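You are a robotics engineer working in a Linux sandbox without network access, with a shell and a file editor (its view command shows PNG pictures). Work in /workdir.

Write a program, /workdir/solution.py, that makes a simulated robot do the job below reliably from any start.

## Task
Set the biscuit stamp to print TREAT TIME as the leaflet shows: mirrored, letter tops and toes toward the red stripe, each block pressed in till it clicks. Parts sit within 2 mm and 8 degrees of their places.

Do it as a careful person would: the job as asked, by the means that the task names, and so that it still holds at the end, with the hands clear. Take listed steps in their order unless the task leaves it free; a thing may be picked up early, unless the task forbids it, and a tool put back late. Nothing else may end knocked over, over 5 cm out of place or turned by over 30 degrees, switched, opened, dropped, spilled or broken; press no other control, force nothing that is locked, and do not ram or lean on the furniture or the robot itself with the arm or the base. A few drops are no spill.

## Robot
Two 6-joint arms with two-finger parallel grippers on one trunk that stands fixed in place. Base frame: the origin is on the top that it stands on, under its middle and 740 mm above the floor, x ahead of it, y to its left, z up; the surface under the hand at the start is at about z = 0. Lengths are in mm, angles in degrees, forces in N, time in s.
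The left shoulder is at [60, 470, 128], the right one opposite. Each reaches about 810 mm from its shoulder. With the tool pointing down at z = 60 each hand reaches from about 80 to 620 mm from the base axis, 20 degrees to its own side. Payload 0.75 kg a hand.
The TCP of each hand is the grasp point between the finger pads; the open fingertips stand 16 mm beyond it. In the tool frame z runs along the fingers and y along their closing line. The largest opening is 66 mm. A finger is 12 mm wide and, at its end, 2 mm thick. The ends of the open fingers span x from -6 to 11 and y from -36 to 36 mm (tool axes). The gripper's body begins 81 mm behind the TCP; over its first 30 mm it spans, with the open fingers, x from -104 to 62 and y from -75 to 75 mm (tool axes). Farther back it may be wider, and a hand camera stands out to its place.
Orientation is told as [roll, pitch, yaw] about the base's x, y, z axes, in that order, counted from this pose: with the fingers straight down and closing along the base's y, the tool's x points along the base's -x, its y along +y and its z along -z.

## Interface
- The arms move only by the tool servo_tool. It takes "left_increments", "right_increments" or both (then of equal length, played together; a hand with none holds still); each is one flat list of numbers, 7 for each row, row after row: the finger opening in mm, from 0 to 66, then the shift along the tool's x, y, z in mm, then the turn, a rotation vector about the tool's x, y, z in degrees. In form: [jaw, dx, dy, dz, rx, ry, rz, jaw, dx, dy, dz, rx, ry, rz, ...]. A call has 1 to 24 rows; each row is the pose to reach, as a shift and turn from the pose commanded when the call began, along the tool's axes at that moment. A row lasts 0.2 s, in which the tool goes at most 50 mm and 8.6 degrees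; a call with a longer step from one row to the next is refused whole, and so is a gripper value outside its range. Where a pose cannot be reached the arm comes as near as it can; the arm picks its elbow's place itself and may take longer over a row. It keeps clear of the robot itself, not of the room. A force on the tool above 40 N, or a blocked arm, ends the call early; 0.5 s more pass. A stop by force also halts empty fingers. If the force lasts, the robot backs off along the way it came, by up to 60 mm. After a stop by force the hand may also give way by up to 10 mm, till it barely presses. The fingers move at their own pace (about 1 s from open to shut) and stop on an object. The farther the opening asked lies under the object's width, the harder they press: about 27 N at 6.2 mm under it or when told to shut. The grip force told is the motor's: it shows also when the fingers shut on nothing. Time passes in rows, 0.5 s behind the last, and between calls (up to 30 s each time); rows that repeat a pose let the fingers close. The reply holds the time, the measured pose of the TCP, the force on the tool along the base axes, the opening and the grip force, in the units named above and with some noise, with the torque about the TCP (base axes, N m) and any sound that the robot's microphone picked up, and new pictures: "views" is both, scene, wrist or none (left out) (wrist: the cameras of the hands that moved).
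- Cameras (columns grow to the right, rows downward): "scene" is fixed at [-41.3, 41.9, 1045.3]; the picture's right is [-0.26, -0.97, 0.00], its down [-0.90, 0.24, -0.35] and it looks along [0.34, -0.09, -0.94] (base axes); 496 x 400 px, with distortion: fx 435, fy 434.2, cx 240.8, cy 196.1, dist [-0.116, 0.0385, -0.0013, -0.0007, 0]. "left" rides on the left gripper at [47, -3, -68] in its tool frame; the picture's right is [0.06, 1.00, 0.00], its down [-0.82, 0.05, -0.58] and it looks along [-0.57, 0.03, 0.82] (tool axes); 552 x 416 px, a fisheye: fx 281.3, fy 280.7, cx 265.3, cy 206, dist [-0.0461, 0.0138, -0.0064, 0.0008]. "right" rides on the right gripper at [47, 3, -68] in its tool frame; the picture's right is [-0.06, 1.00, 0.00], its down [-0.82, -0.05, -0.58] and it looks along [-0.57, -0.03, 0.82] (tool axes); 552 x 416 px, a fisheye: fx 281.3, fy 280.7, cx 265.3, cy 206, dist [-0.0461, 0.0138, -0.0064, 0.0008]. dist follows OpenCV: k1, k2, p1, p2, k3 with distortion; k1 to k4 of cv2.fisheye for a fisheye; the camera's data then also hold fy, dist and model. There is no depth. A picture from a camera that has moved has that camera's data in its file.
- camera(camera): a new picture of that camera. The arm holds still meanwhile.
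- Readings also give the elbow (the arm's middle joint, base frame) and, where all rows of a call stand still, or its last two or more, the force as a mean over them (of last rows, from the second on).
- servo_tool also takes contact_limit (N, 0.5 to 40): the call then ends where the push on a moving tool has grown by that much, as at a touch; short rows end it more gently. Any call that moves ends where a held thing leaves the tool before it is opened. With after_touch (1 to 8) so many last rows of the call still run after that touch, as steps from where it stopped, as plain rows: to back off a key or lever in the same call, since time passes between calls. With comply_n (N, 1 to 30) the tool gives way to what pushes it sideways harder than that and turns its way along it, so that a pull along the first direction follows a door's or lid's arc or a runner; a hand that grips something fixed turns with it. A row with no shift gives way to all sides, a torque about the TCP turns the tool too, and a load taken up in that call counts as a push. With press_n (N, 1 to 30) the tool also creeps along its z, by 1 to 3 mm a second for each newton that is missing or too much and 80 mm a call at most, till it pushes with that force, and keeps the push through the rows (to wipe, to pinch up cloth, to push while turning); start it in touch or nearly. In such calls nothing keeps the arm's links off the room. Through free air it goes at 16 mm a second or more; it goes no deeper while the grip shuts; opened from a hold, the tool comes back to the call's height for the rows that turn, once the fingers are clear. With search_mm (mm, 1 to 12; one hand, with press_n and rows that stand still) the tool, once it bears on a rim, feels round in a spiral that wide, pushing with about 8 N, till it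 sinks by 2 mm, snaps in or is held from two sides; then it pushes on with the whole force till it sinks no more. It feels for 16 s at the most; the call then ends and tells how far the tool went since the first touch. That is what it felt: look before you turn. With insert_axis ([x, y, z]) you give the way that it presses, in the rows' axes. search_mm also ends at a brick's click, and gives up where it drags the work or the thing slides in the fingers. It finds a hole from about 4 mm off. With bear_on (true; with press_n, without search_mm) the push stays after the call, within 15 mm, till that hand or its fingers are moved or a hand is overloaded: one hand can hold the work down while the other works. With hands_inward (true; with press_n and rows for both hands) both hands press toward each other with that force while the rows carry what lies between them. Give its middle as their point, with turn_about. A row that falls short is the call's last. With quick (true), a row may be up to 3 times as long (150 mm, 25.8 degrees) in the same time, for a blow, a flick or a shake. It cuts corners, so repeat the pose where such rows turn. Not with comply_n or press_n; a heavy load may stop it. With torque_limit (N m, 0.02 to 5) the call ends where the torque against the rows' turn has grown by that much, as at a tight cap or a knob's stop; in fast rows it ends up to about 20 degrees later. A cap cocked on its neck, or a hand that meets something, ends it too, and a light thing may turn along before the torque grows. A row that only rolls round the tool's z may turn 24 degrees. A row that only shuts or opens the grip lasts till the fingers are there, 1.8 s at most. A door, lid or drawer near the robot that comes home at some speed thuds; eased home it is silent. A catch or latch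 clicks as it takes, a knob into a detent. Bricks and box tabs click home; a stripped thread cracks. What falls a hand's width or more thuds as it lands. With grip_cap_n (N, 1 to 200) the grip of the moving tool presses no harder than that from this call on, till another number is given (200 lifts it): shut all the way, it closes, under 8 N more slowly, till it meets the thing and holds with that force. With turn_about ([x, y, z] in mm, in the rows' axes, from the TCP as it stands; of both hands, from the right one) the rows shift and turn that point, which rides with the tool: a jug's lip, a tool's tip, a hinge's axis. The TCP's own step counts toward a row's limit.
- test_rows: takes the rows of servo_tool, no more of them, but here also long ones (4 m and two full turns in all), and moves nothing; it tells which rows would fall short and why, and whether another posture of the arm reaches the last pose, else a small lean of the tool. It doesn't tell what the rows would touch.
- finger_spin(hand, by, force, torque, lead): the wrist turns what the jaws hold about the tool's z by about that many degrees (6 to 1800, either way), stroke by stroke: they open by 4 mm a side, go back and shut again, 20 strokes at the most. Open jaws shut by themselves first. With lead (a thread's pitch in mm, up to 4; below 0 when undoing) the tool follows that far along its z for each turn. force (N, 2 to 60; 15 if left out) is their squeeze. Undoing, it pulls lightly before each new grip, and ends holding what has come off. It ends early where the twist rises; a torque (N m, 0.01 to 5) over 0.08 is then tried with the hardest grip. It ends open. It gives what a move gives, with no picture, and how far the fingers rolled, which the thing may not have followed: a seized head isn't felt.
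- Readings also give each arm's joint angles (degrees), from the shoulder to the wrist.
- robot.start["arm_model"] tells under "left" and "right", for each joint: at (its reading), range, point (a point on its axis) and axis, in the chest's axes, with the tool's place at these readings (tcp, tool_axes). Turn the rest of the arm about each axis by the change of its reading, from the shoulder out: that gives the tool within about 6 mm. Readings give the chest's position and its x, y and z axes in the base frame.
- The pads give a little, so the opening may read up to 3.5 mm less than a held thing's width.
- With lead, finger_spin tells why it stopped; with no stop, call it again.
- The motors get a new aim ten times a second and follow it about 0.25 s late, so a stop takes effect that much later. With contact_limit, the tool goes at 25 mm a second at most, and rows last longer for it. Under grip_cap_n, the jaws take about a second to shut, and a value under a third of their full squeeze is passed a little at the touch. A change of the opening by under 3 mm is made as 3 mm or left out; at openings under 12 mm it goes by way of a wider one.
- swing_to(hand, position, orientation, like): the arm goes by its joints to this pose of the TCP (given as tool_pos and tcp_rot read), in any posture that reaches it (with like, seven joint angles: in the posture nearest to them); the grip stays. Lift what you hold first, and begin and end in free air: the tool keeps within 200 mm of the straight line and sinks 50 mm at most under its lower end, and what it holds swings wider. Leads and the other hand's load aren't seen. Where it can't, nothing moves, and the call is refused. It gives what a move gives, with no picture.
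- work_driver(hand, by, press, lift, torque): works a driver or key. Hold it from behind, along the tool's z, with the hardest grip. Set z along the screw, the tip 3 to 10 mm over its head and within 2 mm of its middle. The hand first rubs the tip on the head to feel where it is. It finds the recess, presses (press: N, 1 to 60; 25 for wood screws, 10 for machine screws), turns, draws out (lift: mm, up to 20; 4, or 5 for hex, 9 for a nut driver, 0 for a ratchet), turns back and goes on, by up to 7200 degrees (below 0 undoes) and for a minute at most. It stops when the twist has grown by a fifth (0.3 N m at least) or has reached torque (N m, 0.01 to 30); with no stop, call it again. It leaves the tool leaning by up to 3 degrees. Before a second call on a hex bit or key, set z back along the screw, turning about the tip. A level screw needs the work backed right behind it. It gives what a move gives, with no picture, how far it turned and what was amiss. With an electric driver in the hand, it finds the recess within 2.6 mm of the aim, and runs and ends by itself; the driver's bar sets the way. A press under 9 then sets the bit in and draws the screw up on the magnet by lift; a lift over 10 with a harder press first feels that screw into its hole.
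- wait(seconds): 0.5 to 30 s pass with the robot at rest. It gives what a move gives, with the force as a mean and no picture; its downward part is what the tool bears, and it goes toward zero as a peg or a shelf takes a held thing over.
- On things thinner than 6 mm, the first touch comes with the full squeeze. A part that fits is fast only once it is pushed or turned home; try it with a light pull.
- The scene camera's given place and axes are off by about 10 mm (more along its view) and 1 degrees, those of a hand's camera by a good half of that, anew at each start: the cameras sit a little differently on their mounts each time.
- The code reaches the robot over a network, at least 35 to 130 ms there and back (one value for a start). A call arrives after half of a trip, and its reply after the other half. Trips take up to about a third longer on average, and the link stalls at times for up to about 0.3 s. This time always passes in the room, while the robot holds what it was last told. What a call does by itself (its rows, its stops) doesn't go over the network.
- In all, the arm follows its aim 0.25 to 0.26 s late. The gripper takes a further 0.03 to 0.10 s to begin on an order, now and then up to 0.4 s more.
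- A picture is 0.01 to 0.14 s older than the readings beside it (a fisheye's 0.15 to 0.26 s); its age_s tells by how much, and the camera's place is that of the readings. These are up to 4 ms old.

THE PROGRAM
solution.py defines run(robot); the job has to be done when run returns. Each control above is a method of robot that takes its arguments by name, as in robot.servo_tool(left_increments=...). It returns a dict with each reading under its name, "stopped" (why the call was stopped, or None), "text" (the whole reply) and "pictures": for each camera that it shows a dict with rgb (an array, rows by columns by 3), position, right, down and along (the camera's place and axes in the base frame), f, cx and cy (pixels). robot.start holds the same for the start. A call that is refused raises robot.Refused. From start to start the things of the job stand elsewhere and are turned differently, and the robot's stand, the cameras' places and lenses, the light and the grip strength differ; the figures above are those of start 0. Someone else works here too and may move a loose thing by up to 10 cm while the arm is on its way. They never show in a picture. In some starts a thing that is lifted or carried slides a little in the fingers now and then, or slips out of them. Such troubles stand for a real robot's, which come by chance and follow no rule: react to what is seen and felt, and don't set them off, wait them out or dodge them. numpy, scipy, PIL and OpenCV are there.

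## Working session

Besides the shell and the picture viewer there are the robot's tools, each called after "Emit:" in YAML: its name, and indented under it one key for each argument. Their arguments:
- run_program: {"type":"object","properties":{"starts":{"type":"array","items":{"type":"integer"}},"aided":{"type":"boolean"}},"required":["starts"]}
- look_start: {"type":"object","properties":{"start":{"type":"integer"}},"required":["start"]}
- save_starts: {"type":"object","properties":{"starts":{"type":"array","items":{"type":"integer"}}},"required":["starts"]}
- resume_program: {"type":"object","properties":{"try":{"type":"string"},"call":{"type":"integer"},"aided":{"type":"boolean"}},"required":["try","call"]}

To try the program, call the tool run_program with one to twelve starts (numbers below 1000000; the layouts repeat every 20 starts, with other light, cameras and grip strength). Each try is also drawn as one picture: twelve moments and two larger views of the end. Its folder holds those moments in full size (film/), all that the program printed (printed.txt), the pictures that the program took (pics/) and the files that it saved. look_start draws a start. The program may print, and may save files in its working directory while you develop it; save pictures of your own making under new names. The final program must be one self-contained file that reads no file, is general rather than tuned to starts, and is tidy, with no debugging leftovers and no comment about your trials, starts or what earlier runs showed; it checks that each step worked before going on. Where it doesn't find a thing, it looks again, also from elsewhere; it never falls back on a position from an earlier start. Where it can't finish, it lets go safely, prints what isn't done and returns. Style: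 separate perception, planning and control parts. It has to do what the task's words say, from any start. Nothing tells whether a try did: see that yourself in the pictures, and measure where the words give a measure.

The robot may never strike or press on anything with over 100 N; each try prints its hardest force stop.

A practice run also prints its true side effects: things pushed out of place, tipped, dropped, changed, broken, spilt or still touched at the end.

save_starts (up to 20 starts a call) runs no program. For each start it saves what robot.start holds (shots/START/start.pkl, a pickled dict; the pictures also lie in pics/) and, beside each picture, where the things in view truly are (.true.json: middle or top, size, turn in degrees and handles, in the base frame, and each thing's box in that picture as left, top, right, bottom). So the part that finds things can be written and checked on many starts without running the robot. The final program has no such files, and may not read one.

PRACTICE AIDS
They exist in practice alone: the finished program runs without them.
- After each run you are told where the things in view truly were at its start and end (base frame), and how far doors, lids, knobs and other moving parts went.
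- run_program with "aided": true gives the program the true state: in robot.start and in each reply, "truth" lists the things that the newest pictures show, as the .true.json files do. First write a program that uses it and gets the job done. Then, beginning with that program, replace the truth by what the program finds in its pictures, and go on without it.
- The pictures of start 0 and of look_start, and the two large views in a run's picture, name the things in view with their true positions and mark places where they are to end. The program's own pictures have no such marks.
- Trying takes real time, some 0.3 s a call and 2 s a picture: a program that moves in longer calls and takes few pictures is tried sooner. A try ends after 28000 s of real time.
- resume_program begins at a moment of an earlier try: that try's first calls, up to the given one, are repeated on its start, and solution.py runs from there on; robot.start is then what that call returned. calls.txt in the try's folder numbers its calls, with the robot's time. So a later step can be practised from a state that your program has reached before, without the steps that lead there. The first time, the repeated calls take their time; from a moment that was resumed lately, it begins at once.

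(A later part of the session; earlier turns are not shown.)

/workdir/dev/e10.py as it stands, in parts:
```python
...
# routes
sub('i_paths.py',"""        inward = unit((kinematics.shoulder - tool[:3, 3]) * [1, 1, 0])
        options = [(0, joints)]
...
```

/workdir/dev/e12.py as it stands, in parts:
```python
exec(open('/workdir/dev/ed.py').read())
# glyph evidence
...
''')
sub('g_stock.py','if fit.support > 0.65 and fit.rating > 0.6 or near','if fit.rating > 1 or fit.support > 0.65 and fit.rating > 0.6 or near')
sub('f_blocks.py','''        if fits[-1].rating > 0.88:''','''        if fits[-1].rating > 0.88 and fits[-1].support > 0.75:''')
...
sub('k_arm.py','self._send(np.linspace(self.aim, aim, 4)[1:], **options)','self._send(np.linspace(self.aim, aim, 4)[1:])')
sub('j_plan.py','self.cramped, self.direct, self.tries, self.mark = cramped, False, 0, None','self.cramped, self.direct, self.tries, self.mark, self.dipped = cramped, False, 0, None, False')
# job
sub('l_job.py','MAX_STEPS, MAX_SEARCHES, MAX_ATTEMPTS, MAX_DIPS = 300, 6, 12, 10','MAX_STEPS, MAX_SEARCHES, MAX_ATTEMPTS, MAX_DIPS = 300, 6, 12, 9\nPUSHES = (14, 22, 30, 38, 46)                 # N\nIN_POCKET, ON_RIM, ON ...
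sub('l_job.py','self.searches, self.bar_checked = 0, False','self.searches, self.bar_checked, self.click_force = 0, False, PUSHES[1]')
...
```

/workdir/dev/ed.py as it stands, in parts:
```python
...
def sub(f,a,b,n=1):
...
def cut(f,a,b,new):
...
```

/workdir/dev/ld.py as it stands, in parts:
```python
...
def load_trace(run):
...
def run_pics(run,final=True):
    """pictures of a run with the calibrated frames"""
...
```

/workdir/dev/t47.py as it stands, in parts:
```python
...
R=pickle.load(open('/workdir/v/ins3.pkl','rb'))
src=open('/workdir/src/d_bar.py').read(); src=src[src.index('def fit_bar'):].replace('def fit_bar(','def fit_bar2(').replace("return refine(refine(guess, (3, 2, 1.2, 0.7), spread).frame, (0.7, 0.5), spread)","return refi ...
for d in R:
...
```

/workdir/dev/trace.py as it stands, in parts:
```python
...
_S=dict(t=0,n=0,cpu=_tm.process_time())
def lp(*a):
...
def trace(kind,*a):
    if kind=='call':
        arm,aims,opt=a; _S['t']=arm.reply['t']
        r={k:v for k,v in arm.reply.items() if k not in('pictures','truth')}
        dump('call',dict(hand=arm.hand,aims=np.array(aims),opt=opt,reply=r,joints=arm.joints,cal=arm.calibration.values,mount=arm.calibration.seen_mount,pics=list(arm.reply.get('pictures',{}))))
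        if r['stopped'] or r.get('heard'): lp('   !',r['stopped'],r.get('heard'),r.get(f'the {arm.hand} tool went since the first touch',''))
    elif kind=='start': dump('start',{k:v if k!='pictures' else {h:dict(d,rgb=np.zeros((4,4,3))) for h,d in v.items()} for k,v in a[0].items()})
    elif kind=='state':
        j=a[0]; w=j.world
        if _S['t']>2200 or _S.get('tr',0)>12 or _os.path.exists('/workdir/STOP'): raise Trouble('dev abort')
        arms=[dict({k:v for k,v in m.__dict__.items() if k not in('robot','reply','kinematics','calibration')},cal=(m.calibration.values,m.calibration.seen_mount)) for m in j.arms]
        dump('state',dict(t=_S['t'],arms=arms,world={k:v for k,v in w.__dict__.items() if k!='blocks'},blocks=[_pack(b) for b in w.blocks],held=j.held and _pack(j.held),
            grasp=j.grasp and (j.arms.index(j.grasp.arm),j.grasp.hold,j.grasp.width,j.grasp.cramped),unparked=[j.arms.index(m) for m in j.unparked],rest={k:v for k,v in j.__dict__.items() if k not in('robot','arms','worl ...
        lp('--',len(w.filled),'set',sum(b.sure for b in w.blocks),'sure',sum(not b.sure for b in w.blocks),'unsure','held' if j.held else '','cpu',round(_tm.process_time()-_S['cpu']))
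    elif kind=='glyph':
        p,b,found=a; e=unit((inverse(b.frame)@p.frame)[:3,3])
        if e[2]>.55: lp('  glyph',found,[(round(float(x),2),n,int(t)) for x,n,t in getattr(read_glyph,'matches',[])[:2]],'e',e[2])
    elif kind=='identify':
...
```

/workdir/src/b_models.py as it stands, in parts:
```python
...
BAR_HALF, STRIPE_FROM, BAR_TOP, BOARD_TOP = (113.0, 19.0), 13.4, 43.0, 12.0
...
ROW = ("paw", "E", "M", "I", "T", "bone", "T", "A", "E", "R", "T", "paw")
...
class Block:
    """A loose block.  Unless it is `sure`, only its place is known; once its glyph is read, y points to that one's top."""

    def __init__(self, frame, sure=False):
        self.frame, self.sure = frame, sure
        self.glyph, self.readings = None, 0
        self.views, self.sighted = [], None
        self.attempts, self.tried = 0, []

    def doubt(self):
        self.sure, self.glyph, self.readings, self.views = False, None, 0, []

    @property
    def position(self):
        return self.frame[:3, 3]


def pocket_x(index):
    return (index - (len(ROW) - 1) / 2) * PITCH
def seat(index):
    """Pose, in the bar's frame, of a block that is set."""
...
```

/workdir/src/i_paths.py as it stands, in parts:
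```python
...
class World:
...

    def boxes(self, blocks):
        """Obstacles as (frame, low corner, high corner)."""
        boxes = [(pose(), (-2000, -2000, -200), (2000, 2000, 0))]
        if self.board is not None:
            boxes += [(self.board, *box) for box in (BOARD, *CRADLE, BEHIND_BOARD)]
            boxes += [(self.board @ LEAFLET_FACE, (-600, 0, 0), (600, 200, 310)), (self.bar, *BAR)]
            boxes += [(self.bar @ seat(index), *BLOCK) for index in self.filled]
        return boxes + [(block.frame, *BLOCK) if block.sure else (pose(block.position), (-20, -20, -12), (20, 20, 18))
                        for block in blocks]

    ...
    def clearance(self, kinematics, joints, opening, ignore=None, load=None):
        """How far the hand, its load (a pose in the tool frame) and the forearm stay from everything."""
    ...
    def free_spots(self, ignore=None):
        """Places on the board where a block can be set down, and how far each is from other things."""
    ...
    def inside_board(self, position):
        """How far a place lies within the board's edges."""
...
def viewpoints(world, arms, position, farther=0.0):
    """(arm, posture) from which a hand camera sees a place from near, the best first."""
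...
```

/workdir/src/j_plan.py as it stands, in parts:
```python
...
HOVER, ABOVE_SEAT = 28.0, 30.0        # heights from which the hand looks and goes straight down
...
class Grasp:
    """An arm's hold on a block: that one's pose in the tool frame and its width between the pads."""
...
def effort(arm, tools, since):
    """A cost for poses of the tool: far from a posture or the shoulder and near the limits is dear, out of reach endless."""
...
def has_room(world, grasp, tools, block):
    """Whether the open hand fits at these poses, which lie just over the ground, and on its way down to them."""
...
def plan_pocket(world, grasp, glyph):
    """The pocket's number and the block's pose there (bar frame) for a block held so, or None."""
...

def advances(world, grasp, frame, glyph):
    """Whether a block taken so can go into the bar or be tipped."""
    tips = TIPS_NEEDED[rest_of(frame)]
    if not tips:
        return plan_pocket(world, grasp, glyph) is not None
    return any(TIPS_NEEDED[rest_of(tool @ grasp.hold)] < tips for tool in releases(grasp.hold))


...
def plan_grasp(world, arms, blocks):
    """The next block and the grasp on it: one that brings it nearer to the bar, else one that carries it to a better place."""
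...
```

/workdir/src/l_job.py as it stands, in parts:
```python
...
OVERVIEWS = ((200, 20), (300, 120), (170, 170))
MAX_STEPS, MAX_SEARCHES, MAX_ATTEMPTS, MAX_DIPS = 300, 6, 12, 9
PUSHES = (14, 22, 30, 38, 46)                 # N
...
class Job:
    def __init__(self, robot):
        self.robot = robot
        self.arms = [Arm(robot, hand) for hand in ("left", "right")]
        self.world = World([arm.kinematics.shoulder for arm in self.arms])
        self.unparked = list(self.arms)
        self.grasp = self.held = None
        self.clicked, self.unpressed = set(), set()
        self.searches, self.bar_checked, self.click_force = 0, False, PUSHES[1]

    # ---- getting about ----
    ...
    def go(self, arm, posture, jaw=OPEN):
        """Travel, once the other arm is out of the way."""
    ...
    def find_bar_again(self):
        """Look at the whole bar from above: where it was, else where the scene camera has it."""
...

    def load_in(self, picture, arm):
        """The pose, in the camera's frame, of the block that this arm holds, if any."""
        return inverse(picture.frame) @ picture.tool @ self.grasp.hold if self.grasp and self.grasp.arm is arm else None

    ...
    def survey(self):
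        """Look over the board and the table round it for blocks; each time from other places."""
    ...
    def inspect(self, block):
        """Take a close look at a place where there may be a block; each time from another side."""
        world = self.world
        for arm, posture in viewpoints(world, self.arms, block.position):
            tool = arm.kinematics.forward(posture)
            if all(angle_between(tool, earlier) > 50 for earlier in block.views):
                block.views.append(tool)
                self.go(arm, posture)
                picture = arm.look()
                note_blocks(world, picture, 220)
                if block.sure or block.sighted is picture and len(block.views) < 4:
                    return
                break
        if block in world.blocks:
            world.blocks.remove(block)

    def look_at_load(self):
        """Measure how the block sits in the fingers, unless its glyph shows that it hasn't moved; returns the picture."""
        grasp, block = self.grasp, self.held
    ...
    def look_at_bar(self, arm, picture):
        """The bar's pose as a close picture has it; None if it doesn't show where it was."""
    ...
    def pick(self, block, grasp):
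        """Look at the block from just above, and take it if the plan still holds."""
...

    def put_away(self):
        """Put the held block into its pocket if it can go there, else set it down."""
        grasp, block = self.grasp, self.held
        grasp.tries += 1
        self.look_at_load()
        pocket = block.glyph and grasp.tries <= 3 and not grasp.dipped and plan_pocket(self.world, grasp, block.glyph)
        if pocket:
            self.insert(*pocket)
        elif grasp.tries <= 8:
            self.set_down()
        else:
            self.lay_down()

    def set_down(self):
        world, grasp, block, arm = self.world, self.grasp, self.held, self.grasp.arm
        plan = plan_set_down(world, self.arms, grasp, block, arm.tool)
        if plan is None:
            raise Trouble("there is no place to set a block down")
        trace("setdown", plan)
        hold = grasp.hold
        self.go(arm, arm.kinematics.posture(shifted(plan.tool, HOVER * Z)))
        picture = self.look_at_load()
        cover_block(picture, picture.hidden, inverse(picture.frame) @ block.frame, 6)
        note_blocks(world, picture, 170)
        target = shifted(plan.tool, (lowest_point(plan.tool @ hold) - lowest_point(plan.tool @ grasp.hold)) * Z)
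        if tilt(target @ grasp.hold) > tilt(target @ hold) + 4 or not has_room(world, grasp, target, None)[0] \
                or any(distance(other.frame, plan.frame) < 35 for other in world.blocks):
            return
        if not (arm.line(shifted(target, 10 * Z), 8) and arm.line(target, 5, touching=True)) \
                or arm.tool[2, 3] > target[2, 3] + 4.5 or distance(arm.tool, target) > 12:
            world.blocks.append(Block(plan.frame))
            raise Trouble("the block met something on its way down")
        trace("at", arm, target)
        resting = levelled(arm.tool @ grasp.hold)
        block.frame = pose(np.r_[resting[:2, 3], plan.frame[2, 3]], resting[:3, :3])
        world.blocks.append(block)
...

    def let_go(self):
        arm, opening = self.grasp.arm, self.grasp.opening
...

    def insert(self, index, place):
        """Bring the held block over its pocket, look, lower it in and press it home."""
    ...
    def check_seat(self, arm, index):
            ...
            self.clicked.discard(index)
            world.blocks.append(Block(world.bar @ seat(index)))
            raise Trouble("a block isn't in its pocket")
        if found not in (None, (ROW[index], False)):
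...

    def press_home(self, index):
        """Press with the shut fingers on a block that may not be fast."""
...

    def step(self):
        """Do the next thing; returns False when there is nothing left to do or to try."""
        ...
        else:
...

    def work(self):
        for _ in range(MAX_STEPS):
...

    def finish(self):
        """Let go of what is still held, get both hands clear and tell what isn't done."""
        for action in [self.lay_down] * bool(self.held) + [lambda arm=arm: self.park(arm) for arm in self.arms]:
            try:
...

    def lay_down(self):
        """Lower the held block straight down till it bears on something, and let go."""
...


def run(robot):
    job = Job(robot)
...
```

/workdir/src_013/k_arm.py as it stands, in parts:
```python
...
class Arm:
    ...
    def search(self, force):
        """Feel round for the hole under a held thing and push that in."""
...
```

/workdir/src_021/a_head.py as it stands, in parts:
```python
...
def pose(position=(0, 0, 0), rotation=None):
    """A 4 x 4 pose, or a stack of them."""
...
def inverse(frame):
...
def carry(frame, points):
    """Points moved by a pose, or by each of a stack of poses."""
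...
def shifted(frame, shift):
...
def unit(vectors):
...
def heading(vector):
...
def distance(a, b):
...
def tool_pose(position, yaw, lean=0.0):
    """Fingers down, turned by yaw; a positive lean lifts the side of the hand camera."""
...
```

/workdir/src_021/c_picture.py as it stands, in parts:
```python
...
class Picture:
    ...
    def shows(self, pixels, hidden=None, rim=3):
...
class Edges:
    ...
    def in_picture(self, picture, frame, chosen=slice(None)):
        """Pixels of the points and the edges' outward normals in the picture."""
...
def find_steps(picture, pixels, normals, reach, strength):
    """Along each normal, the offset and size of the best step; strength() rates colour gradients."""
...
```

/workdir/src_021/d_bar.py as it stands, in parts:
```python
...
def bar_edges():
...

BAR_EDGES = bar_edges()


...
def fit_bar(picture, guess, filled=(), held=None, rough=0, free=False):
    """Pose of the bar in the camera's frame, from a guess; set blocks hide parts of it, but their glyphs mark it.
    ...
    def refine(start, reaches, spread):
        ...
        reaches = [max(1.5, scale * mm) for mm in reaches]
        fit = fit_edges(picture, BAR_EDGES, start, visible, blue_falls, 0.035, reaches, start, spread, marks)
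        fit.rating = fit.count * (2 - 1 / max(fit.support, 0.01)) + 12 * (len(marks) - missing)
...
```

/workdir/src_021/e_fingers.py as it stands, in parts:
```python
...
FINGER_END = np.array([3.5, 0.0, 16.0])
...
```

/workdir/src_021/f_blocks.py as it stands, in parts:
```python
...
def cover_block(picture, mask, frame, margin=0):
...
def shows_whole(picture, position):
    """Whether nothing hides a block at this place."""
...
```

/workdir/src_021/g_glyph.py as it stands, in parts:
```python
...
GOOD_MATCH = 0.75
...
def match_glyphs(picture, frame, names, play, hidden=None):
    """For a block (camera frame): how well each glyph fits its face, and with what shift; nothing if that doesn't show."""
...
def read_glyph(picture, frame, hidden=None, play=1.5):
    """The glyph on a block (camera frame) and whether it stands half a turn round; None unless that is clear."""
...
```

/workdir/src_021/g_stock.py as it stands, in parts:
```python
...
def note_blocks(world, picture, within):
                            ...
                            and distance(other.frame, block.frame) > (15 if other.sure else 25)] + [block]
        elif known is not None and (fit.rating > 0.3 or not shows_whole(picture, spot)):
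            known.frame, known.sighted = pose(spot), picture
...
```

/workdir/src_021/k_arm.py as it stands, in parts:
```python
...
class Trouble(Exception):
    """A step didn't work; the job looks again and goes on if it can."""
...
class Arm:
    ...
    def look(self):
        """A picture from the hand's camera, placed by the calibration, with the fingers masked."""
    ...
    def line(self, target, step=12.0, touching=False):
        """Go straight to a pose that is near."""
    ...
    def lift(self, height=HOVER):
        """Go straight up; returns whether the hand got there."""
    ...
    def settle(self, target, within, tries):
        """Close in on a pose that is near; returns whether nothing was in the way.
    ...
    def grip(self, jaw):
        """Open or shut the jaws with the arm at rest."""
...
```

```bash
cd /workdir && cat > /tmp/e.py <<'E'
exec(open('/workdir/dev/ed.py').read())
s=open('/workdir/src/d_bar.py').read().rstrip('\n')
s+='''


def find_stray(picture, bar, filled):
    """The place (bar frame) where something hides pockets or glyphs that the camera looks down on, or None."""
    mask, covered = picture.hidden.copy(), []
    for index in filled:
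        cover_block(picture, mask, bar @ seat(index), 2)
        if any(score < GOOD_MATCH for score, *_ in match_glyphs(picture, bar @ seat(index), [ROW[index]], 2.5)):
            covered += [pocket_x(index) * X] * 10
    pixels, normals = BAR_EDGES.in_picture(picture, bar)
    lost = picture.shows(pixels, mask) & (find_steps(picture, pixels, normals, 1.0, blue_falls)[1] < BAR_STEP)
    points = np.vstack([BAR_EDGES.points[lost], *covered])
    points = points[np.abs(unit(carry(bar, points)) @ bar[:3, 2]) > 0.9]
    crowd = max((points[np.abs(points[:, 0] - x) < 13] for x in points[:, 0]), key=len, default=[])
    return crowd.mean(0) if len(crowd) >= 8 else None


'''
s=s.replace('visible, blue_falls, 0.035,','visible, blue_falls, BAR_STEP,').replace('BAR_EDGES = bar_edges()\n','BAR_EDGES, BAR_STEP = bar_edges(), 0.035\n')
open('/workdir/src/d_bar.py','w').write(s)
sub('g_stock.py','(fit.rating > 0.3 or not shows_whole(picture, spot)):','(fit.rating > 0.3 or world.inside_board(spot) > -15 or not shows_whole(picture, spot)):')
sub('j_plan.py','def advances(','''def plan_pinch(world, arms, position):
    """(arm, tool pose) to shut the fingers on a block of unknown pose, as low and as near to this place as there is room for."""
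    for aside, up in sorted(itertools.product((0, -3, 3, -6, 6), (4, 9, 14, 20)), key=lambda way: abs(way[0]) + way[1]):
        for yaws in ((0, 180), (90, 270)):
            tools = [tool_pose(position + up * Z, heading(world.bar[:3, 0]) + yaw) @ pose(aside * X - FINGER_END) for yaw in yaws]
            options = [(effort(arm, tool, arm.true_joints), arm, tool) for arm, tool in itertools.product(arms, tools)]
            for cost, arm, tool in sorted(options, key=lambda option: option[0]):
                posture = arm.kinematics.posture(tool)
                if cost < np.inf and all(world.clearance(arm.kinematics, posture, jaw)[0] > 2 for jaw in (14, 34, PINCH)):
                    return arm, tool
    return None


def plan_lay_down(world, grasp):
    """A pose of the tool, turned as it is, with its load a little over a free place; or None."""
    arm, rotation = grasp.arm, grasp.arm.tool[:3, :3]
    spots, gaps = world.free_spots()
    tools = pose(spots + 30 * Z - rotation @ grasp.hold[:3, 3], rotation)
    costs = effort(arm, tools, arm.true_joints) + np.maximum(0, 70 - gaps)
    return next((tools[i] for i in np.argsort(costs) if costs[i] < np.inf and has_room(world, grasp, tools[i], None)[0]), None)


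def advances(''')
sub('j_plan.py','LEANS = ','PINCH = 56.0                          # the opening for a block of unknown pose\nLEANS = ')
f='l_job.py'
sub(f,'MAX_STEPS, MAX_SEARCHES, MAX_ATTEMPTS, MAX_DIPS = 300, 6, 12, 9','MAX_STEPS, MAX_SEARCHES, MAX_PINCHES, MAX_ATTEMPTS, MAX_PLACINGS, MAX_DIPS = 300, 10, 8, 12, 8, 9')
sub(f,'''        self.searches, self.bar_checked, self.click_force = 0, False, PUSHES[1]
''','''        self.searches, self.pinches, self.expected = 0, 0, len(ROW)
        self.bar_checked, self.click_force = False, PUSHES[1]
''')
sub(f,'''    def load_in(self''','''    def views_of_bar(self):
        """A picture of each half of the bar from above, with the bar's pose in it."""
        world = self.world
        for x in (-55, 55):
            for arm, posture in itertools.islice(viewpoints(world, self.arms, carry(world.bar, x * X), 40), 1):
                self.go(arm, posture)
                picture = arm.look()
                bar = self.look_at_bar(arm, picture)
                if bar is None:
                    self.find_bar_again()
                else:
                    yield picture, inverse(picture.frame) @ bar

    def load_in(self''')
sub(f,'''                if block.sure or block.sighted is picture and len(block.views) < 4:
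                    return
                break
        if block in world.blocks:
            world.blocks.remove(block)
''','''                if block.sure or block.sighted is picture and len(block.views) < 4:
                    return
                break
        if block in world.blocks:
            world.blocks.remove(block)
            if len(block.views) > 2 and world.inside_board(block.position) > -15 and world.counted < len(ROW):
                self.pinch(block.position * [1, 1, 0] + BOARD_TOP * Z)
''')
sub('i_paths.py','''    def boxes(self''','''    @property
    def counted(self):
        """How many blocks are set or lie in a known way."""
        return len(self.filled) + sum(block.sure for block in self.blocks)

    def boxes(self''')
cut(f,'    def put_away(self):','    def set_down(','''    def pinch(self, position):
        """Take a block that lies in no known way, on the bar or askew, so that it can be laid down anew."""
        self.pinches += 1
        plan = self.pinches <= MAX_PINCHES and plan_pinch(self.world, self.arms, position)
        if not plan:
            raise Trouble("a block lies where it can't be taken")
        arm, target = plan
        trace("PINCH", arm.hand, position, target[:3, 3])
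        self.go(arm, arm.kinematics.posture(shifted(target, HOVER * Z)), PINCH)
        arm.settle(shifted(target, HOVER * Z), 1.5, 3)
        if not arm.line(target, 6):
            raise Trouble("the fingers met something on their way down")
        arm.settle(target, 1.2, 3)
        arm.grip(0)
        trace("at", arm, target)
        if arm.opening < 10:
            arm.grip(PINCH)
            raise Trouble("the fingers didn't close on the block")
        self.grasp, self.held = Grasp(arm, pose(FINGER_END), arm.opening, 0), Block(arm.tool)
        self.grasp.tries = MAX_PLACINGS
        if not arm.lift():
            raise Trouble("the block couldn't be lifted")

    def put_away(self):
        """Put the held block into its pocket if it can go there, else set it down."""
        grasp, block = self.grasp, self.held
        grasp.tries += 1
        if grasp.tries > MAX_PLACINGS:
            if grasp.tries <= MAX_PLACINGS + 2:
                self.carry_off()
            self.lay_down()
            return
        self.look_at_load()
        pocket = block.glyph and grasp.tries <= 3 and not grasp.dipped and plan_pocket(self.world, grasp, block.glyph)
        if pocket:
            self.insert(*pocket)
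        else:
            self.set_down()

''')
cut(f,'    def lay_down(self):','def run(robot)','\n')
sub(f,'''    def let_go(self):''','''    def carry_off(self):
        """Bring the held block over a free place, if there is one."""
        arm, tool = self.grasp.arm, plan_lay_down(self.world, self.grasp)
        if tool is not None:
            self.go(arm, arm.kinematics.posture(tool))

    def lay_down(self):
        """Lower the held block straight down till it bears on something, and let go."""
        arm = self.grasp.arm
        for _ in range(60):
            goal = shifted(arm.tool, -5 * Z)
            if (goal @ self.grasp.hold)[2, 3] < 0 or not arm.line(goal, 5, touching=True) or arm.tool[2, 3] > goal[2, 3] + 3:
                break
        trace("laid", arm.tool[:3, 3], arm.force)
        self.world.blocks.append(Block(pose((arm.tool @ self.grasp.hold)[:3, 3])))
        self.let_go()

    def let_go(self):''')
sub(f,'''            world.blocks.append(Block(world.bar @ seat(index)))
''','')
cut(f,'    def step(self):','    def work(self)','''    def search(self):
        """Look for missing blocks: on the bar, where one may have fallen, then all round."""
        world = self.world
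        for picture, bar in self.views_of_bar() if self.searches and self.pinches < MAX_PINCHES else []:
            stray = find_stray(picture, bar, world.filled)
            trace("stray", stray)
            if stray is not None:
                self.pinch(carry(picture.frame @ bar, stray))
                return
        self.expected = 0
        self.survey()

    def proofread(self):
        """Read the whole row once more."""
        for (picture, bar), index in itertools.product(self.views_of_bar(), range(len(ROW))):
            found = read_glyph(picture, bar @ seat(index), play=2.0)
            trace("proof", index, found)
            if found not in (None, (ROW[index], False)):
                self.clicked.discard(index)

    def step(self):
        """Do the next thing; returns False when there is nothing left to do or to try."""
        world = self.world
        if any(arm.popped for arm in self.arms):
            self.unpressed |= world.filled
            for arm in self.arms:
                arm.popped = False
        doubtful = [block for block in world.blocks if not block.sure]
        if self.held:
            self.put_away()
        elif self.unpressed:
            self.press_home(min(self.unpressed))
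        elif len(world.filled) == len(ROW):
            self.proofread()
            return False
        elif doubtful:
            here = self.unparked[0].tool if self.unparked else world.bar
            self.inspect(min(doubtful, key=lambda block: distance(block.frame, here)))
        elif world.counted >= self.expected and (
                plan := plan_grasp(world, self.arms, [block for block in world.blocks if block.attempts < MAX_ATTEMPTS])):
            trace("plan", *plan)
            self.expected = min(world.counted, len(ROW))
            self.pick(*plan)
        elif self.searches < MAX_SEARCHES:
            self.search()
        elif self.expected:
            self.expected = 0
        else:
            return False
        return True

''')
sub(f,'[self.lay_down] * bool(self.held)','[self.carry_off, self.lay_down] * bool(self.held)')
E
python /tmp/e.py; tail -25 src/l_job.py
cat > dev/x_drop.py <<'E'

# dev: drop blocks over the bar
_ins=Job.insert; _rng=np.random.default_rng(int(abs(hash(_os.getcwd()))%1000)); _n=[0]
def _drop(self,index,place):
    _n[0]+=1
    if _n[0] not in(3,5,7,9,11,13,15,17): return _ins(self,index,place)
    world,grasp,arm=self.world,self.grasp,self.grasp.arm
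    off=np.r_[_rng.normal(0,3,2),_rng.uniform(20,30)]
    self.go(arm,arm.kinematics.posture(shifted(grasp.tool(world.bar@place),off*[1,1,0]+30*Z)))
    arm.line(shifted(grasp.tool(world.bar@place),off))
    lp('DROP',index,off); arm.grip(40); _S['tr']=0; raise Trouble('dropped')
Job.insert=_drop
E
sed -i "s/_S\['t'\]>2200/_S['t']>2600/" dev/trace.py; ./b.sh dev/x_drop.py
cat > dev/t53.py <<'E'
exec(open('/workdir/dev/ld.py').read())
for run in('024_start65','024_start3','024_start14'):
    P=run_pics(run); S=[d for k,d in load_trace(run) if k=='state']; o=[]
    for l in open(f'/workdir/runs/{run}/out.txt',errors='ignore'):
        if 'VIEW' not in l: continue
        t,x=float(l.split()[0]),float(l.split()[2]); p=min(P,key=lambda p:abs(p.call['reply']['t']-t)); w=[s for s in S if s['t']<t-1][-1]['world']
        fit=fit_bar(p,inverse(p.frame)@w['bar'],w['filled']); s=find_stray(p,fit.frame,w['filled'])
        o.append('-' if s is None else str(carry(p.frame@fit.frame,s)[:2].round()))
    print(run,*o)
E
python dev/t53.py
```

```text
                trace("TROUBLE", trouble)
                print(f"Trying again: {trouble}.")
                self.recover()

    def finish(self):
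        """Let go of what is still held, get both hands clear and tell what isn't done."""
        for action in [self.carry_off, self.lay_down] * bool(self.held) + [lambda arm=arm: self.park(arm) for arm in self.arms]:
            try:
                action()
            except (Trouble, self.robot.Refused) as trouble:
                print(f"While clearing up: {trouble}.")
        done = self.clicked - self.unpressed
        left = [f"{index + 1} ({glyph})" for index, glyph in enumerate(ROW) if index not in done]
        print("Not done: the right block hasn't clicked into pocket " + ", ".join(left) + "." if left else "The stamp is set.")


def run(robot):
    job = Job(robot)
    trace("start", robot.start)
    try:
        job.find_bar()
        job.work()
    except (Trouble, robot.Refused) as trouble:
        print(f"Giving up: {trouble}.")
    job.finish()
024_start65 - - - - - - - - - - - - - -
024_start3 - - - - - - - - - - - - [280. -30.] [283. -34.]
024_start14 - [280. -54.] - [278. -56.] [278. 101.] [278. -54.] - [279. -53.] [281.  98.] [286. -54.] [271.  25.] [278. -54.] - [281. -52.]
```

```bash
cd /workdir && wc -l src/* && cat b.sh && cat dev/t53.py && cat dev/t52.py && cat dev/x_drop.py && ls runs | tail -20
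```

```text
    99 src/a_head.py
    49 src/b_models.py
   168 src/c_picture.py
   135 src/d_bar.py
    57 src/e_fingers.py
   242 src/f_blocks.py
    85 src/g_glyph.py
    68 src/g_stock.py
   140 src/h_kin.py
   161 src/i_paths.py
   222 src/j_plan.py
   171 src/k_arm.py
   531 src/l_job.py
  2128 total
#!/bin/bash
# dev build: sources + trace + extra files
cd /workdir; cat src/*.py dev/trace.py "$@" > solution.py; python -m py_compile solution.py
exec(open('/workdir/dev/ld.py').read())
for run in('024_start65','024_start3','024_start14'):
    P=run_pics(run); S=[d for k,d in load_trace(run) if k=='state']; o=[]
    for l in open(f'/workdir/runs/{run}/out.txt',errors='ignore'):
        if 'VIEW' not in l: continue
        t,x=float(l.split()[0]),float(l.split()[2]); p=min(P,key=lambda p:abs(p.call['reply']['t']-t)); w=[s for s in S if s['t']<t-1][-1]['world']
        fit=fit_bar(p,inverse(p.frame)@w['bar'],w['filled']); s=find_stray(p,fit.frame,w['filled'])
        o.append('-' if s is None else str(carry(p.frame@fit.frame,s)[:2].round()))
    print(run,*o)
exec(open('/workdir/dev/ld.py').read())
for run in('024_start65','024_start3','024_start14'):
    P=run_pics(run); S=[d for k,d in load_trace(run) if k=='state']; print(run)
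    for l in open(f'/workdir/runs/{run}/out.txt',errors='ignore'):
        if 'VIEW' not in l: continue
        t,x=float(l.split()[0]),float(l.split()[2]); p=min(P,key=lambda p:abs(p.call['reply']['t']-t)); w=[s for s in S if s['t']<t-1][-1]['world']
        fit=fit_bar(p,inverse(p.frame)@w['bar'],w['filled']); f=fit.frame; mask=p.hidden.copy()
        for i,box in itertools.product(w['filled'],(HEAD,GLYPH)): p.cover(mask,carry(f@seat(i),box_corners(*box)),2)
        px,n=BAR_EDGES.in_picture(p,f); sh=p.shows(px,mask); _,size=find_steps(p,px,n,1.,blue_falls); o=[]
        for i in range(12):
            if pocket_x(i)*x<0: continue
            if i in w['filled']: m=match_glyphs(p,f@seat(i),[ROW[i]],2); o.append(f'[{m[0][0]:.2f}]' if m else '[ -- ]')
            else: k=sh&(BAR_EDGES.line//4==i); o.append(f'{(k&(size<.035)).sum():2d}/{k.sum():2d} ')
        print(int(t),round(fit.rating),' '.join(o),end=' | ' if x<0 else '\n')

# dev: drop blocks over the bar
_ins=Job.insert; _rng=np.random.default_rng(int(abs(hash(_os.getcwd()))%1000)); _n=[0]
def _drop(self,index,place):
    _n[0]+=1
    if _n[0] not in(3,5,7,9,11,13,15,17): return _ins(self,index,place)
    world,grasp,arm=self.world,self.grasp,self.grasp.arm
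    off=np.r_[_rng.normal(0,3,2),_rng.uniform(20,30)]
    self.go(arm,arm.kinematics.posture(shifted(grasp.tool(world.bar@place),off*[1,1,0]+30*Z)))
    arm.line(shifted(grasp.tool(world.bar@place),off))
    lp('DROP',index,off); arm.grip(40); _S['tr']=0; raise Trouble('dropped')
Job.insert=_drop
020_start19
020_start26
020_start33
020_start41
020_start52
021_start60
021_start61
021_start62
021_start63
021_start64
021_start65
021_start67
021_start68
021_start69
021_start70
021_start71
021_start74
024_start14
024_start3
024_start65
```

```bash
cd /workdir && cat src/a_head.py src/b_models.py src/c_picture.py
```

```text
"""Set the biscuit stamp to print TREAT TIME.

Parts of this file: geometry and part models, perception, arm calibration,
planning, control, and the job itself (run).  Lengths are in mm, angles in degrees.
"""
import itertools

import cv2
import numpy as np
from scipy.optimize import least_squares

# =============================================================================
# Geometry
# =============================================================================

X, Y, Z = np.eye(3)
FINGERS_DOWN = np.diag([-1.0, 1.0, -1.0])


def turn(vector):
    """Rotation matrix of a rotation vector."""
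    return cv2.Rodrigues(np.radians(np.asarray(vector, float)))[0]


def turn_vector(matrix):
    """Rotation vector of a rotation matrix."""
    skew = np.array([matrix[2, 1] - matrix[1, 2], matrix[0, 2] - matrix[2, 0], matrix[1, 0] - matrix[0, 1]]) / 2
    sine, cosine = np.linalg.norm(skew), (np.trace(matrix) - 1) / 2
    if cosine < -0.9:
        return np.degrees(cv2.Rodrigues(np.ascontiguousarray(matrix))[0].ravel())
    return np.degrees(skew * (np.arctan2(sine, cosine) / sine if sine > 1e-12 else 1.0))


def pose(position=(0, 0, 0), rotation=None):
    """A 4 x 4 pose, or a stack of them."""
    position, rotation = np.asarray(position, float), np.eye(3) if rotation is None else rotation
    result = np.zeros(np.broadcast_shapes(position.shape[:-1], rotation.shape[:-2]) + (4, 4))
    result[..., :3, :3], result[..., :3, 3], result[..., 3, 3] = rotation, position, 1.0
    return result


def twist(six):
    """Pose from a shift and a rotation vector."""
    return pose(six[:3], turn(six[3:]))


def untwist(frame):
    return np.r_[frame[:3, 3], turn_vector(frame[:3, :3])]


def inverse(frame):
    return pose(-frame[:3, :3].T @ frame[:3, 3], frame[:3, :3].T)


def carry(frame, points):
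    """Points moved by a pose, or by each of a stack of poses."""
    if frame.ndim == 2:
        return np.asarray(points, float) @ frame[:3, :3].T + frame[:3, 3]
    return points @ np.swapaxes(frame[:, :3, :3], 1, 2) + frame[:, None, :3, 3]


def shifted(frame, shift):
    return pose(frame[..., :3, 3] + shift, frame[..., :3, :3])


def unit(vectors):
    return vectors / (np.linalg.norm(vectors, axis=-1, keepdims=True) + 1e-12)


def nearest_rotation(matrix):
    u, _, v = np.linalg.svd(matrix)
    return u @ v


def heading(vector):
    return np.degrees(np.arctan2(vector[..., 1], vector[..., 0]))


def wrap(angle):
    return (angle + 180) % 360 - 180


def distance(a, b):
    return float(np.linalg.norm(a[:3, 3] - b[:3, 3]))


def angle_between(a, b):
    return float(np.linalg.norm(turn_vector(a[:3, :3].T @ b[:3, :3])))


def box_corners(low, high):
    return np.array(list(itertools.product(*zip(low, high))), float)


def tool_pose(position, yaw, lean=0.0):
    """Fingers down, turned by yaw; a positive lean lifts the side of the hand camera."""
    return pose(position, turn(yaw * Z) @ FINGERS_DOWN @ turn(lean * Y))


# =============================================================================
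# The parts
# =============================================================================

# Bar frame: x along the row of pockets, y toward the red stripe, z up, origin on the middle of its top.
PITCH, POCKET, POCKET_DEPTH = 18.0, (14.75, 20.8), 8.0
BAR_HALF, STRIPE_FROM, BAR_TOP, BOARD_TOP = (113.0, 19.0), 13.4, 43.0, 12.0
BAR = ((-116, -22, -31), (116, 22, 0))
# The board, the cradle on it and the room that the leaflets stand in, in the frame of the bar in its cradle.
BOARD = ((-320, -108, -60), (320, 212, -31))
CRADLE = (((-80, -31, -31), (80, 31, -22)), ((-126, -19, -31), (126, 19, -22)))
LEAFLET_FACE, BEHIND_BOARD = pose([0, 220, -BAR_TOP], turn(-25 * X)), ((-600, 295, -60), (600, 600, 230))
# The leaflet's row as seen from above, left to right with the stripe on top.
ROW = ("paw", "E", "M", "I", "T", "bone", "T", "A", "E", "R", "T", "paw")

# Block frame: as the bar's when the block is set; origin in the middle of its head.
HEAD = (np.array([-8.5, -12.0, -7.5]), np.array([8.5, 12.0, 7.5]))
FOOT = (np.array([-6.9, -10.0, -14.5]), np.array([6.9, 10.0, -7.5]))
GLYPH = (np.array([-6.8, -9.6, 7.5]), np.array([6.8, 9.6, 10.5]))
BLOCK = (np.array([-8.5, -12.0, -14.5]), np.array([8.5, 12.0, 10.5]))
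FACE_MIDDLE, HEAD_ROUND, FOOT_ROUND = HEAD[1] * Z, 0.6, 1.1


class Block:
    """A loose block.  Unless it is `sure`, only its place is known; once its glyph is read, y points to that one's top."""

    def __init__(self, frame, sure=False):
        self.frame, self.sure = frame, sure
        self.glyph, self.readings = None, 0
        self.views, self.sighted = [], None
        self.attempts, self.tried = 0, []

    def doubt(self):
        self.sure, self.glyph, self.readings, self.views = False, None, 0, []

    @property
    def position(self):
        return self.frame[:3, 3]


def pocket_x(index):
    return (index - (len(ROW) - 1) / 2) * PITCH


def seat(index):
    """Pose, in the bar's frame, of a block that is set."""
    return pose([pocket_x(index), 0, -HEAD[0][2]])


# =============================================================================
# Perception
# =============================================================================

class Picture:
    """One picture with its lens.  `frame` is the best known pose of the camera in the base frame."""

    def __init__(self, data):
        self.rgb = np.ascontiguousarray(np.asarray(data["rgb"])[..., :3], dtype=np.float32)
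        self.smooth = cv2.GaussianBlur(self.rgb, (0, 0), 0.7)
        self.size = np.array(self.rgb.shape[1::-1])
        self.focal = np.array([data["f"], data.get("fy", data["f"])], float)
        self.centre = np.array([data["cx"], data["cy"]], float)
        self.fisheye = data.get("model") == "fisheye"
        self.dist = np.asarray(data.get("dist", np.zeros(5)), float)
        axes = np.array([data["right"], data["down"], data["along"]], float).T
        self.told = pose(data["position"], nearest_rotation(axes))
        self.frame = self.told
        self.hidden = np.zeros(self.rgb.shape[:2], np.uint8)
        if self.fisheye:
            self.hidden[:] = 1
            cv2.circle(self.hidden, tuple(int(c) for c in self.size // 2), int(0.5 * self.size[0]), 0, -1)
        self.beyond_lens = self.hidden.copy()

    def project(self, points):
        """Pixels of points given in the camera's frame."""
        k, flat, depth = self.dist, points[..., :2], points[..., 2:]
        if self.fisheye:
            radius = np.linalg.norm(flat, axis=-1, keepdims=True) + 1e-9
            theta = np.arctan2(radius, depth)
            t2 = np.minimum(theta * theta, 2.0)
            return flat * (theta * (1 + t2 * (k[0] + t2 * (k[1] + t2 * (k[2] + t2 * k[3])))) / radius) \
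                * self.focal + self.centre
        flat = flat / np.maximum(depth, 1e-3)
        a, b = flat[..., 0], flat[..., 1]
        r2 = a * a + b * b
        gain = 1 + r2 * (k[0] + r2 * (k[1] + r2 * k[4]))
        bent = np.stack([a * gain + 2 * k[2] * a * b + k[3] * (r2 + 2 * a * a),
                         b * gain + k[2] * (r2 + 2 * b * b) + 2 * k[3] * a * b], -1)
        return bent * self.focal + self.centre

    def pixels(self, points):
        """Pixels of points given in the base frame."""
        return self.project(carry(inverse(self.frame), points))

    def rays(self, pixels):
        """Directions, in the camera's frame, of pixels."""
        pixels = np.asarray(pixels, float).reshape(-1, 1, 2)
        lens = np.array([[self.focal[0], 0, self.centre[0]], [0, self.focal[1], self.centre[1]], [0, 0, 1]])
        undo = cv2.fisheye.undistortPoints if self.fisheye else cv2.undistortPoints
        flat = undo(pixels, lens, self.dist).reshape(-1, 2)
        return unit(np.c_[flat, np.ones(len(flat))])

    def on_level(self, pixels, height):
        """Where the rays of pixels meet a level plane."""
        rays, eye = self.rays(pixels) @ self.frame[:3, :3].T, self.frame[:3, 3]
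        return eye + rays * ((height - eye[2]) / np.minimum(rays[:, 2:], -1e-3))

    def sample(self, pixels, image=None):
        image = self.smooth if image is None else image
        pixels = np.asarray(pixels, np.float32)
        return cv2.remap(image, pixels[..., 0], pixels[..., 1], cv2.INTER_LINEAR, borderMode=cv2.BORDER_REPLICATE)

    def shows(self, pixels, hidden=None, rim=3):
        hidden = self.hidden if hidden is None else hidden
        inside = ((pixels >= rim) & (pixels < self.size - 1 - rim)).all(-1)
        index = np.clip(np.rint(pixels), 0, self.size - 1).astype(int)
        return inside & (hidden[index[..., 1], index[..., 0]] == 0)

    def cover(self, mask, points, margin=0):
        """Mark the outline of a convex body (points in the camera's frame) in a mask."""
        if (points[:, 2] > -0.5 * np.linalg.norm(points, axis=1)).all():
            hull = cv2.convexHull(np.rint(self.project(points)).astype(np.int32))
            cv2.fillConvexPoly(mask, hull, 1)
            if margin:
                cv2.polylines(mask, [hull], True, 1, 2 * margin + 1)

    def flatten(self, plane, xs, ys, hidden=None):
        """The picture as it lies on the xy plane of a frame (given in the camera's frame), and what shows."""
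        grid = np.stack([*np.meshgrid(xs, ys), np.zeros((len(ys), len(xs)))], -1)
        pixels = self.project(carry(plane, grid))
        return self.sample(pixels), self.shows(pixels, hidden)


class Edges:
    """Points on the edges of a model, each with the edge's direction and the side that faces outward."""

    def __init__(self, lines, spacing):
        points, along, outward, line_of = [], [], [], []
        for number, (start, end, out) in enumerate(lines):
            start, end = np.asarray(start, float), np.asarray(end, float)
            count = max(2, round(np.linalg.norm(end - start) / spacing))
            for share in (np.arange(count) + 0.5) / count:
                points.append(start + share * (end - start))
                along.append(unit(end - start))
                outward.append(out)
                line_of.append(number)
        self.points, self.along = np.array(points), np.array(along)
        self.outward, self.line = np.array(outward, float), np.array(line_of)

    def in_picture(self, picture, frame, chosen=slice(None)):
        """Pixels of the points and the edges' outward normals in the picture."""
        points = self.points[chosen]
        pixels = picture.project(carry(frame, points))
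        along = unit(picture.project(carry(frame, points + 0.1 * self.along[chosen])) - pixels)
        normals = along[:, ::-1] * [-1, 1]
        out = picture.project(carry(frame, points + 0.1 * self.outward[chosen])) - pixels
        return pixels, normals * np.where((normals * out).sum(1) < 0, -1, 1)[:, None]


def find_steps(picture, pixels, normals, reach, strength):
    """Along each normal, the offset and size of the best step; strength() rates colour gradients."""
    offsets = np.arange(-np.ceil(2 * reach) - 2, np.ceil(2 * reach) + 3) / 2
    colours = picture.sample(pixels[:, None] + offsets[None, :, None] * normals[:, None])
    size = strength(colours[:, 2:] - colours[:, :-2], colours[:, 1:-1])
    inner = size[:, 1:-1]
    peaks = np.where((inner >= size[:, :-2]) & (inner >= size[:, 2:]), inner, 0)
    best = (np.sqrt(np.maximum(peaks, 0)) / (1 + 0.7 * (offsets[2:-2] / reach) ** 2)).argmax(1)
    rows = np.arange(len(best))
    before, top, after = size[rows, best], size[rows, best + 1], size[rows, best + 2]
    refined = np.clip(0.25 * (before - after) / np.minimum(before - 2 * top + after, -1e-6), -0.25, 0.25)
    return offsets[best + 2] + refined, peaks[rows, best]


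MARK_WEIGHT = 4.0     # a mark counts for as much as so many edge points


class Fit:
    """A model's pose in the camera's frame and how well the picture bears it out."""

    def __init__(self, frame, support=0.0, count=0, information=None):
        self.frame, self.support, self.count, self.information = frame, support, count, information
        self.rating = -1.0


def fit_edges(picture, edges, frame, visible, strength, floor, reaches, prior, spread, marks=()):
    """Move a model until its edges lie on the picture's.

    visible(frame) picks the edge points that show; the pose is held toward `prior`
    with `spread` (mm and degrees about the model's own axes).  Marks are pairs of
    a point of the model and the pixel at which it has been found.
    """
    stiffness = np.diag(1 / np.asarray(spread, float) ** 2)
    nudges = [twist(1e-2 * step) for step in np.eye(6)]
    for reach in reaches:
        chosen = np.flatnonzero(visible(frame))
        if len(chosen) < 12:
            return Fit(frame)
        points = edges.points[chosen]
        pixels, normals = edges.in_picture(picture, frame, chosen)
        offset, size = find_steps(picture, pixels, normals, reach, strength)
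        found, count = size > floor, len(points)
        for (point, pixel), normal in itertools.product(marks, np.eye(2)):
            expected = picture.project(carry(frame, point))
            points, pixels, normals = np.vstack([points, point]), np.vstack([pixels, expected]), np.vstack([normals, normal])
            offset, found = np.r_[offset, (pixel - expected) @ normal], np.r_[found, MARK_WEIGHT]
        slope = np.stack([((picture.project(carry(frame @ nudge, points)) - pixels) * normals).sum(1) / 1e-2
                          for nudge in nudges], 1)
        drift, step = untwist(inverse(prior) @ frame), np.zeros(6)
        for scale in (0.7 * reach, 0.4 * reach, max(0.25 * reach, 0.4)):
            weight = found / (1 + ((offset - slope @ step) / scale) ** 2) ** 2 / max(0.5, 0.3 * reach) ** 2
            information = (slope.T * weight) @ slope
            step = np.linalg.solve(information + stiffness, (slope.T * weight) @ offset - stiffness @ drift)
        frame = frame @ twist(step)
    good = (found * (np.abs(offset - slope @ step) < 0.8))[:count]
    return Fit(frame, good.mean(), int(good.sum()), information)
```

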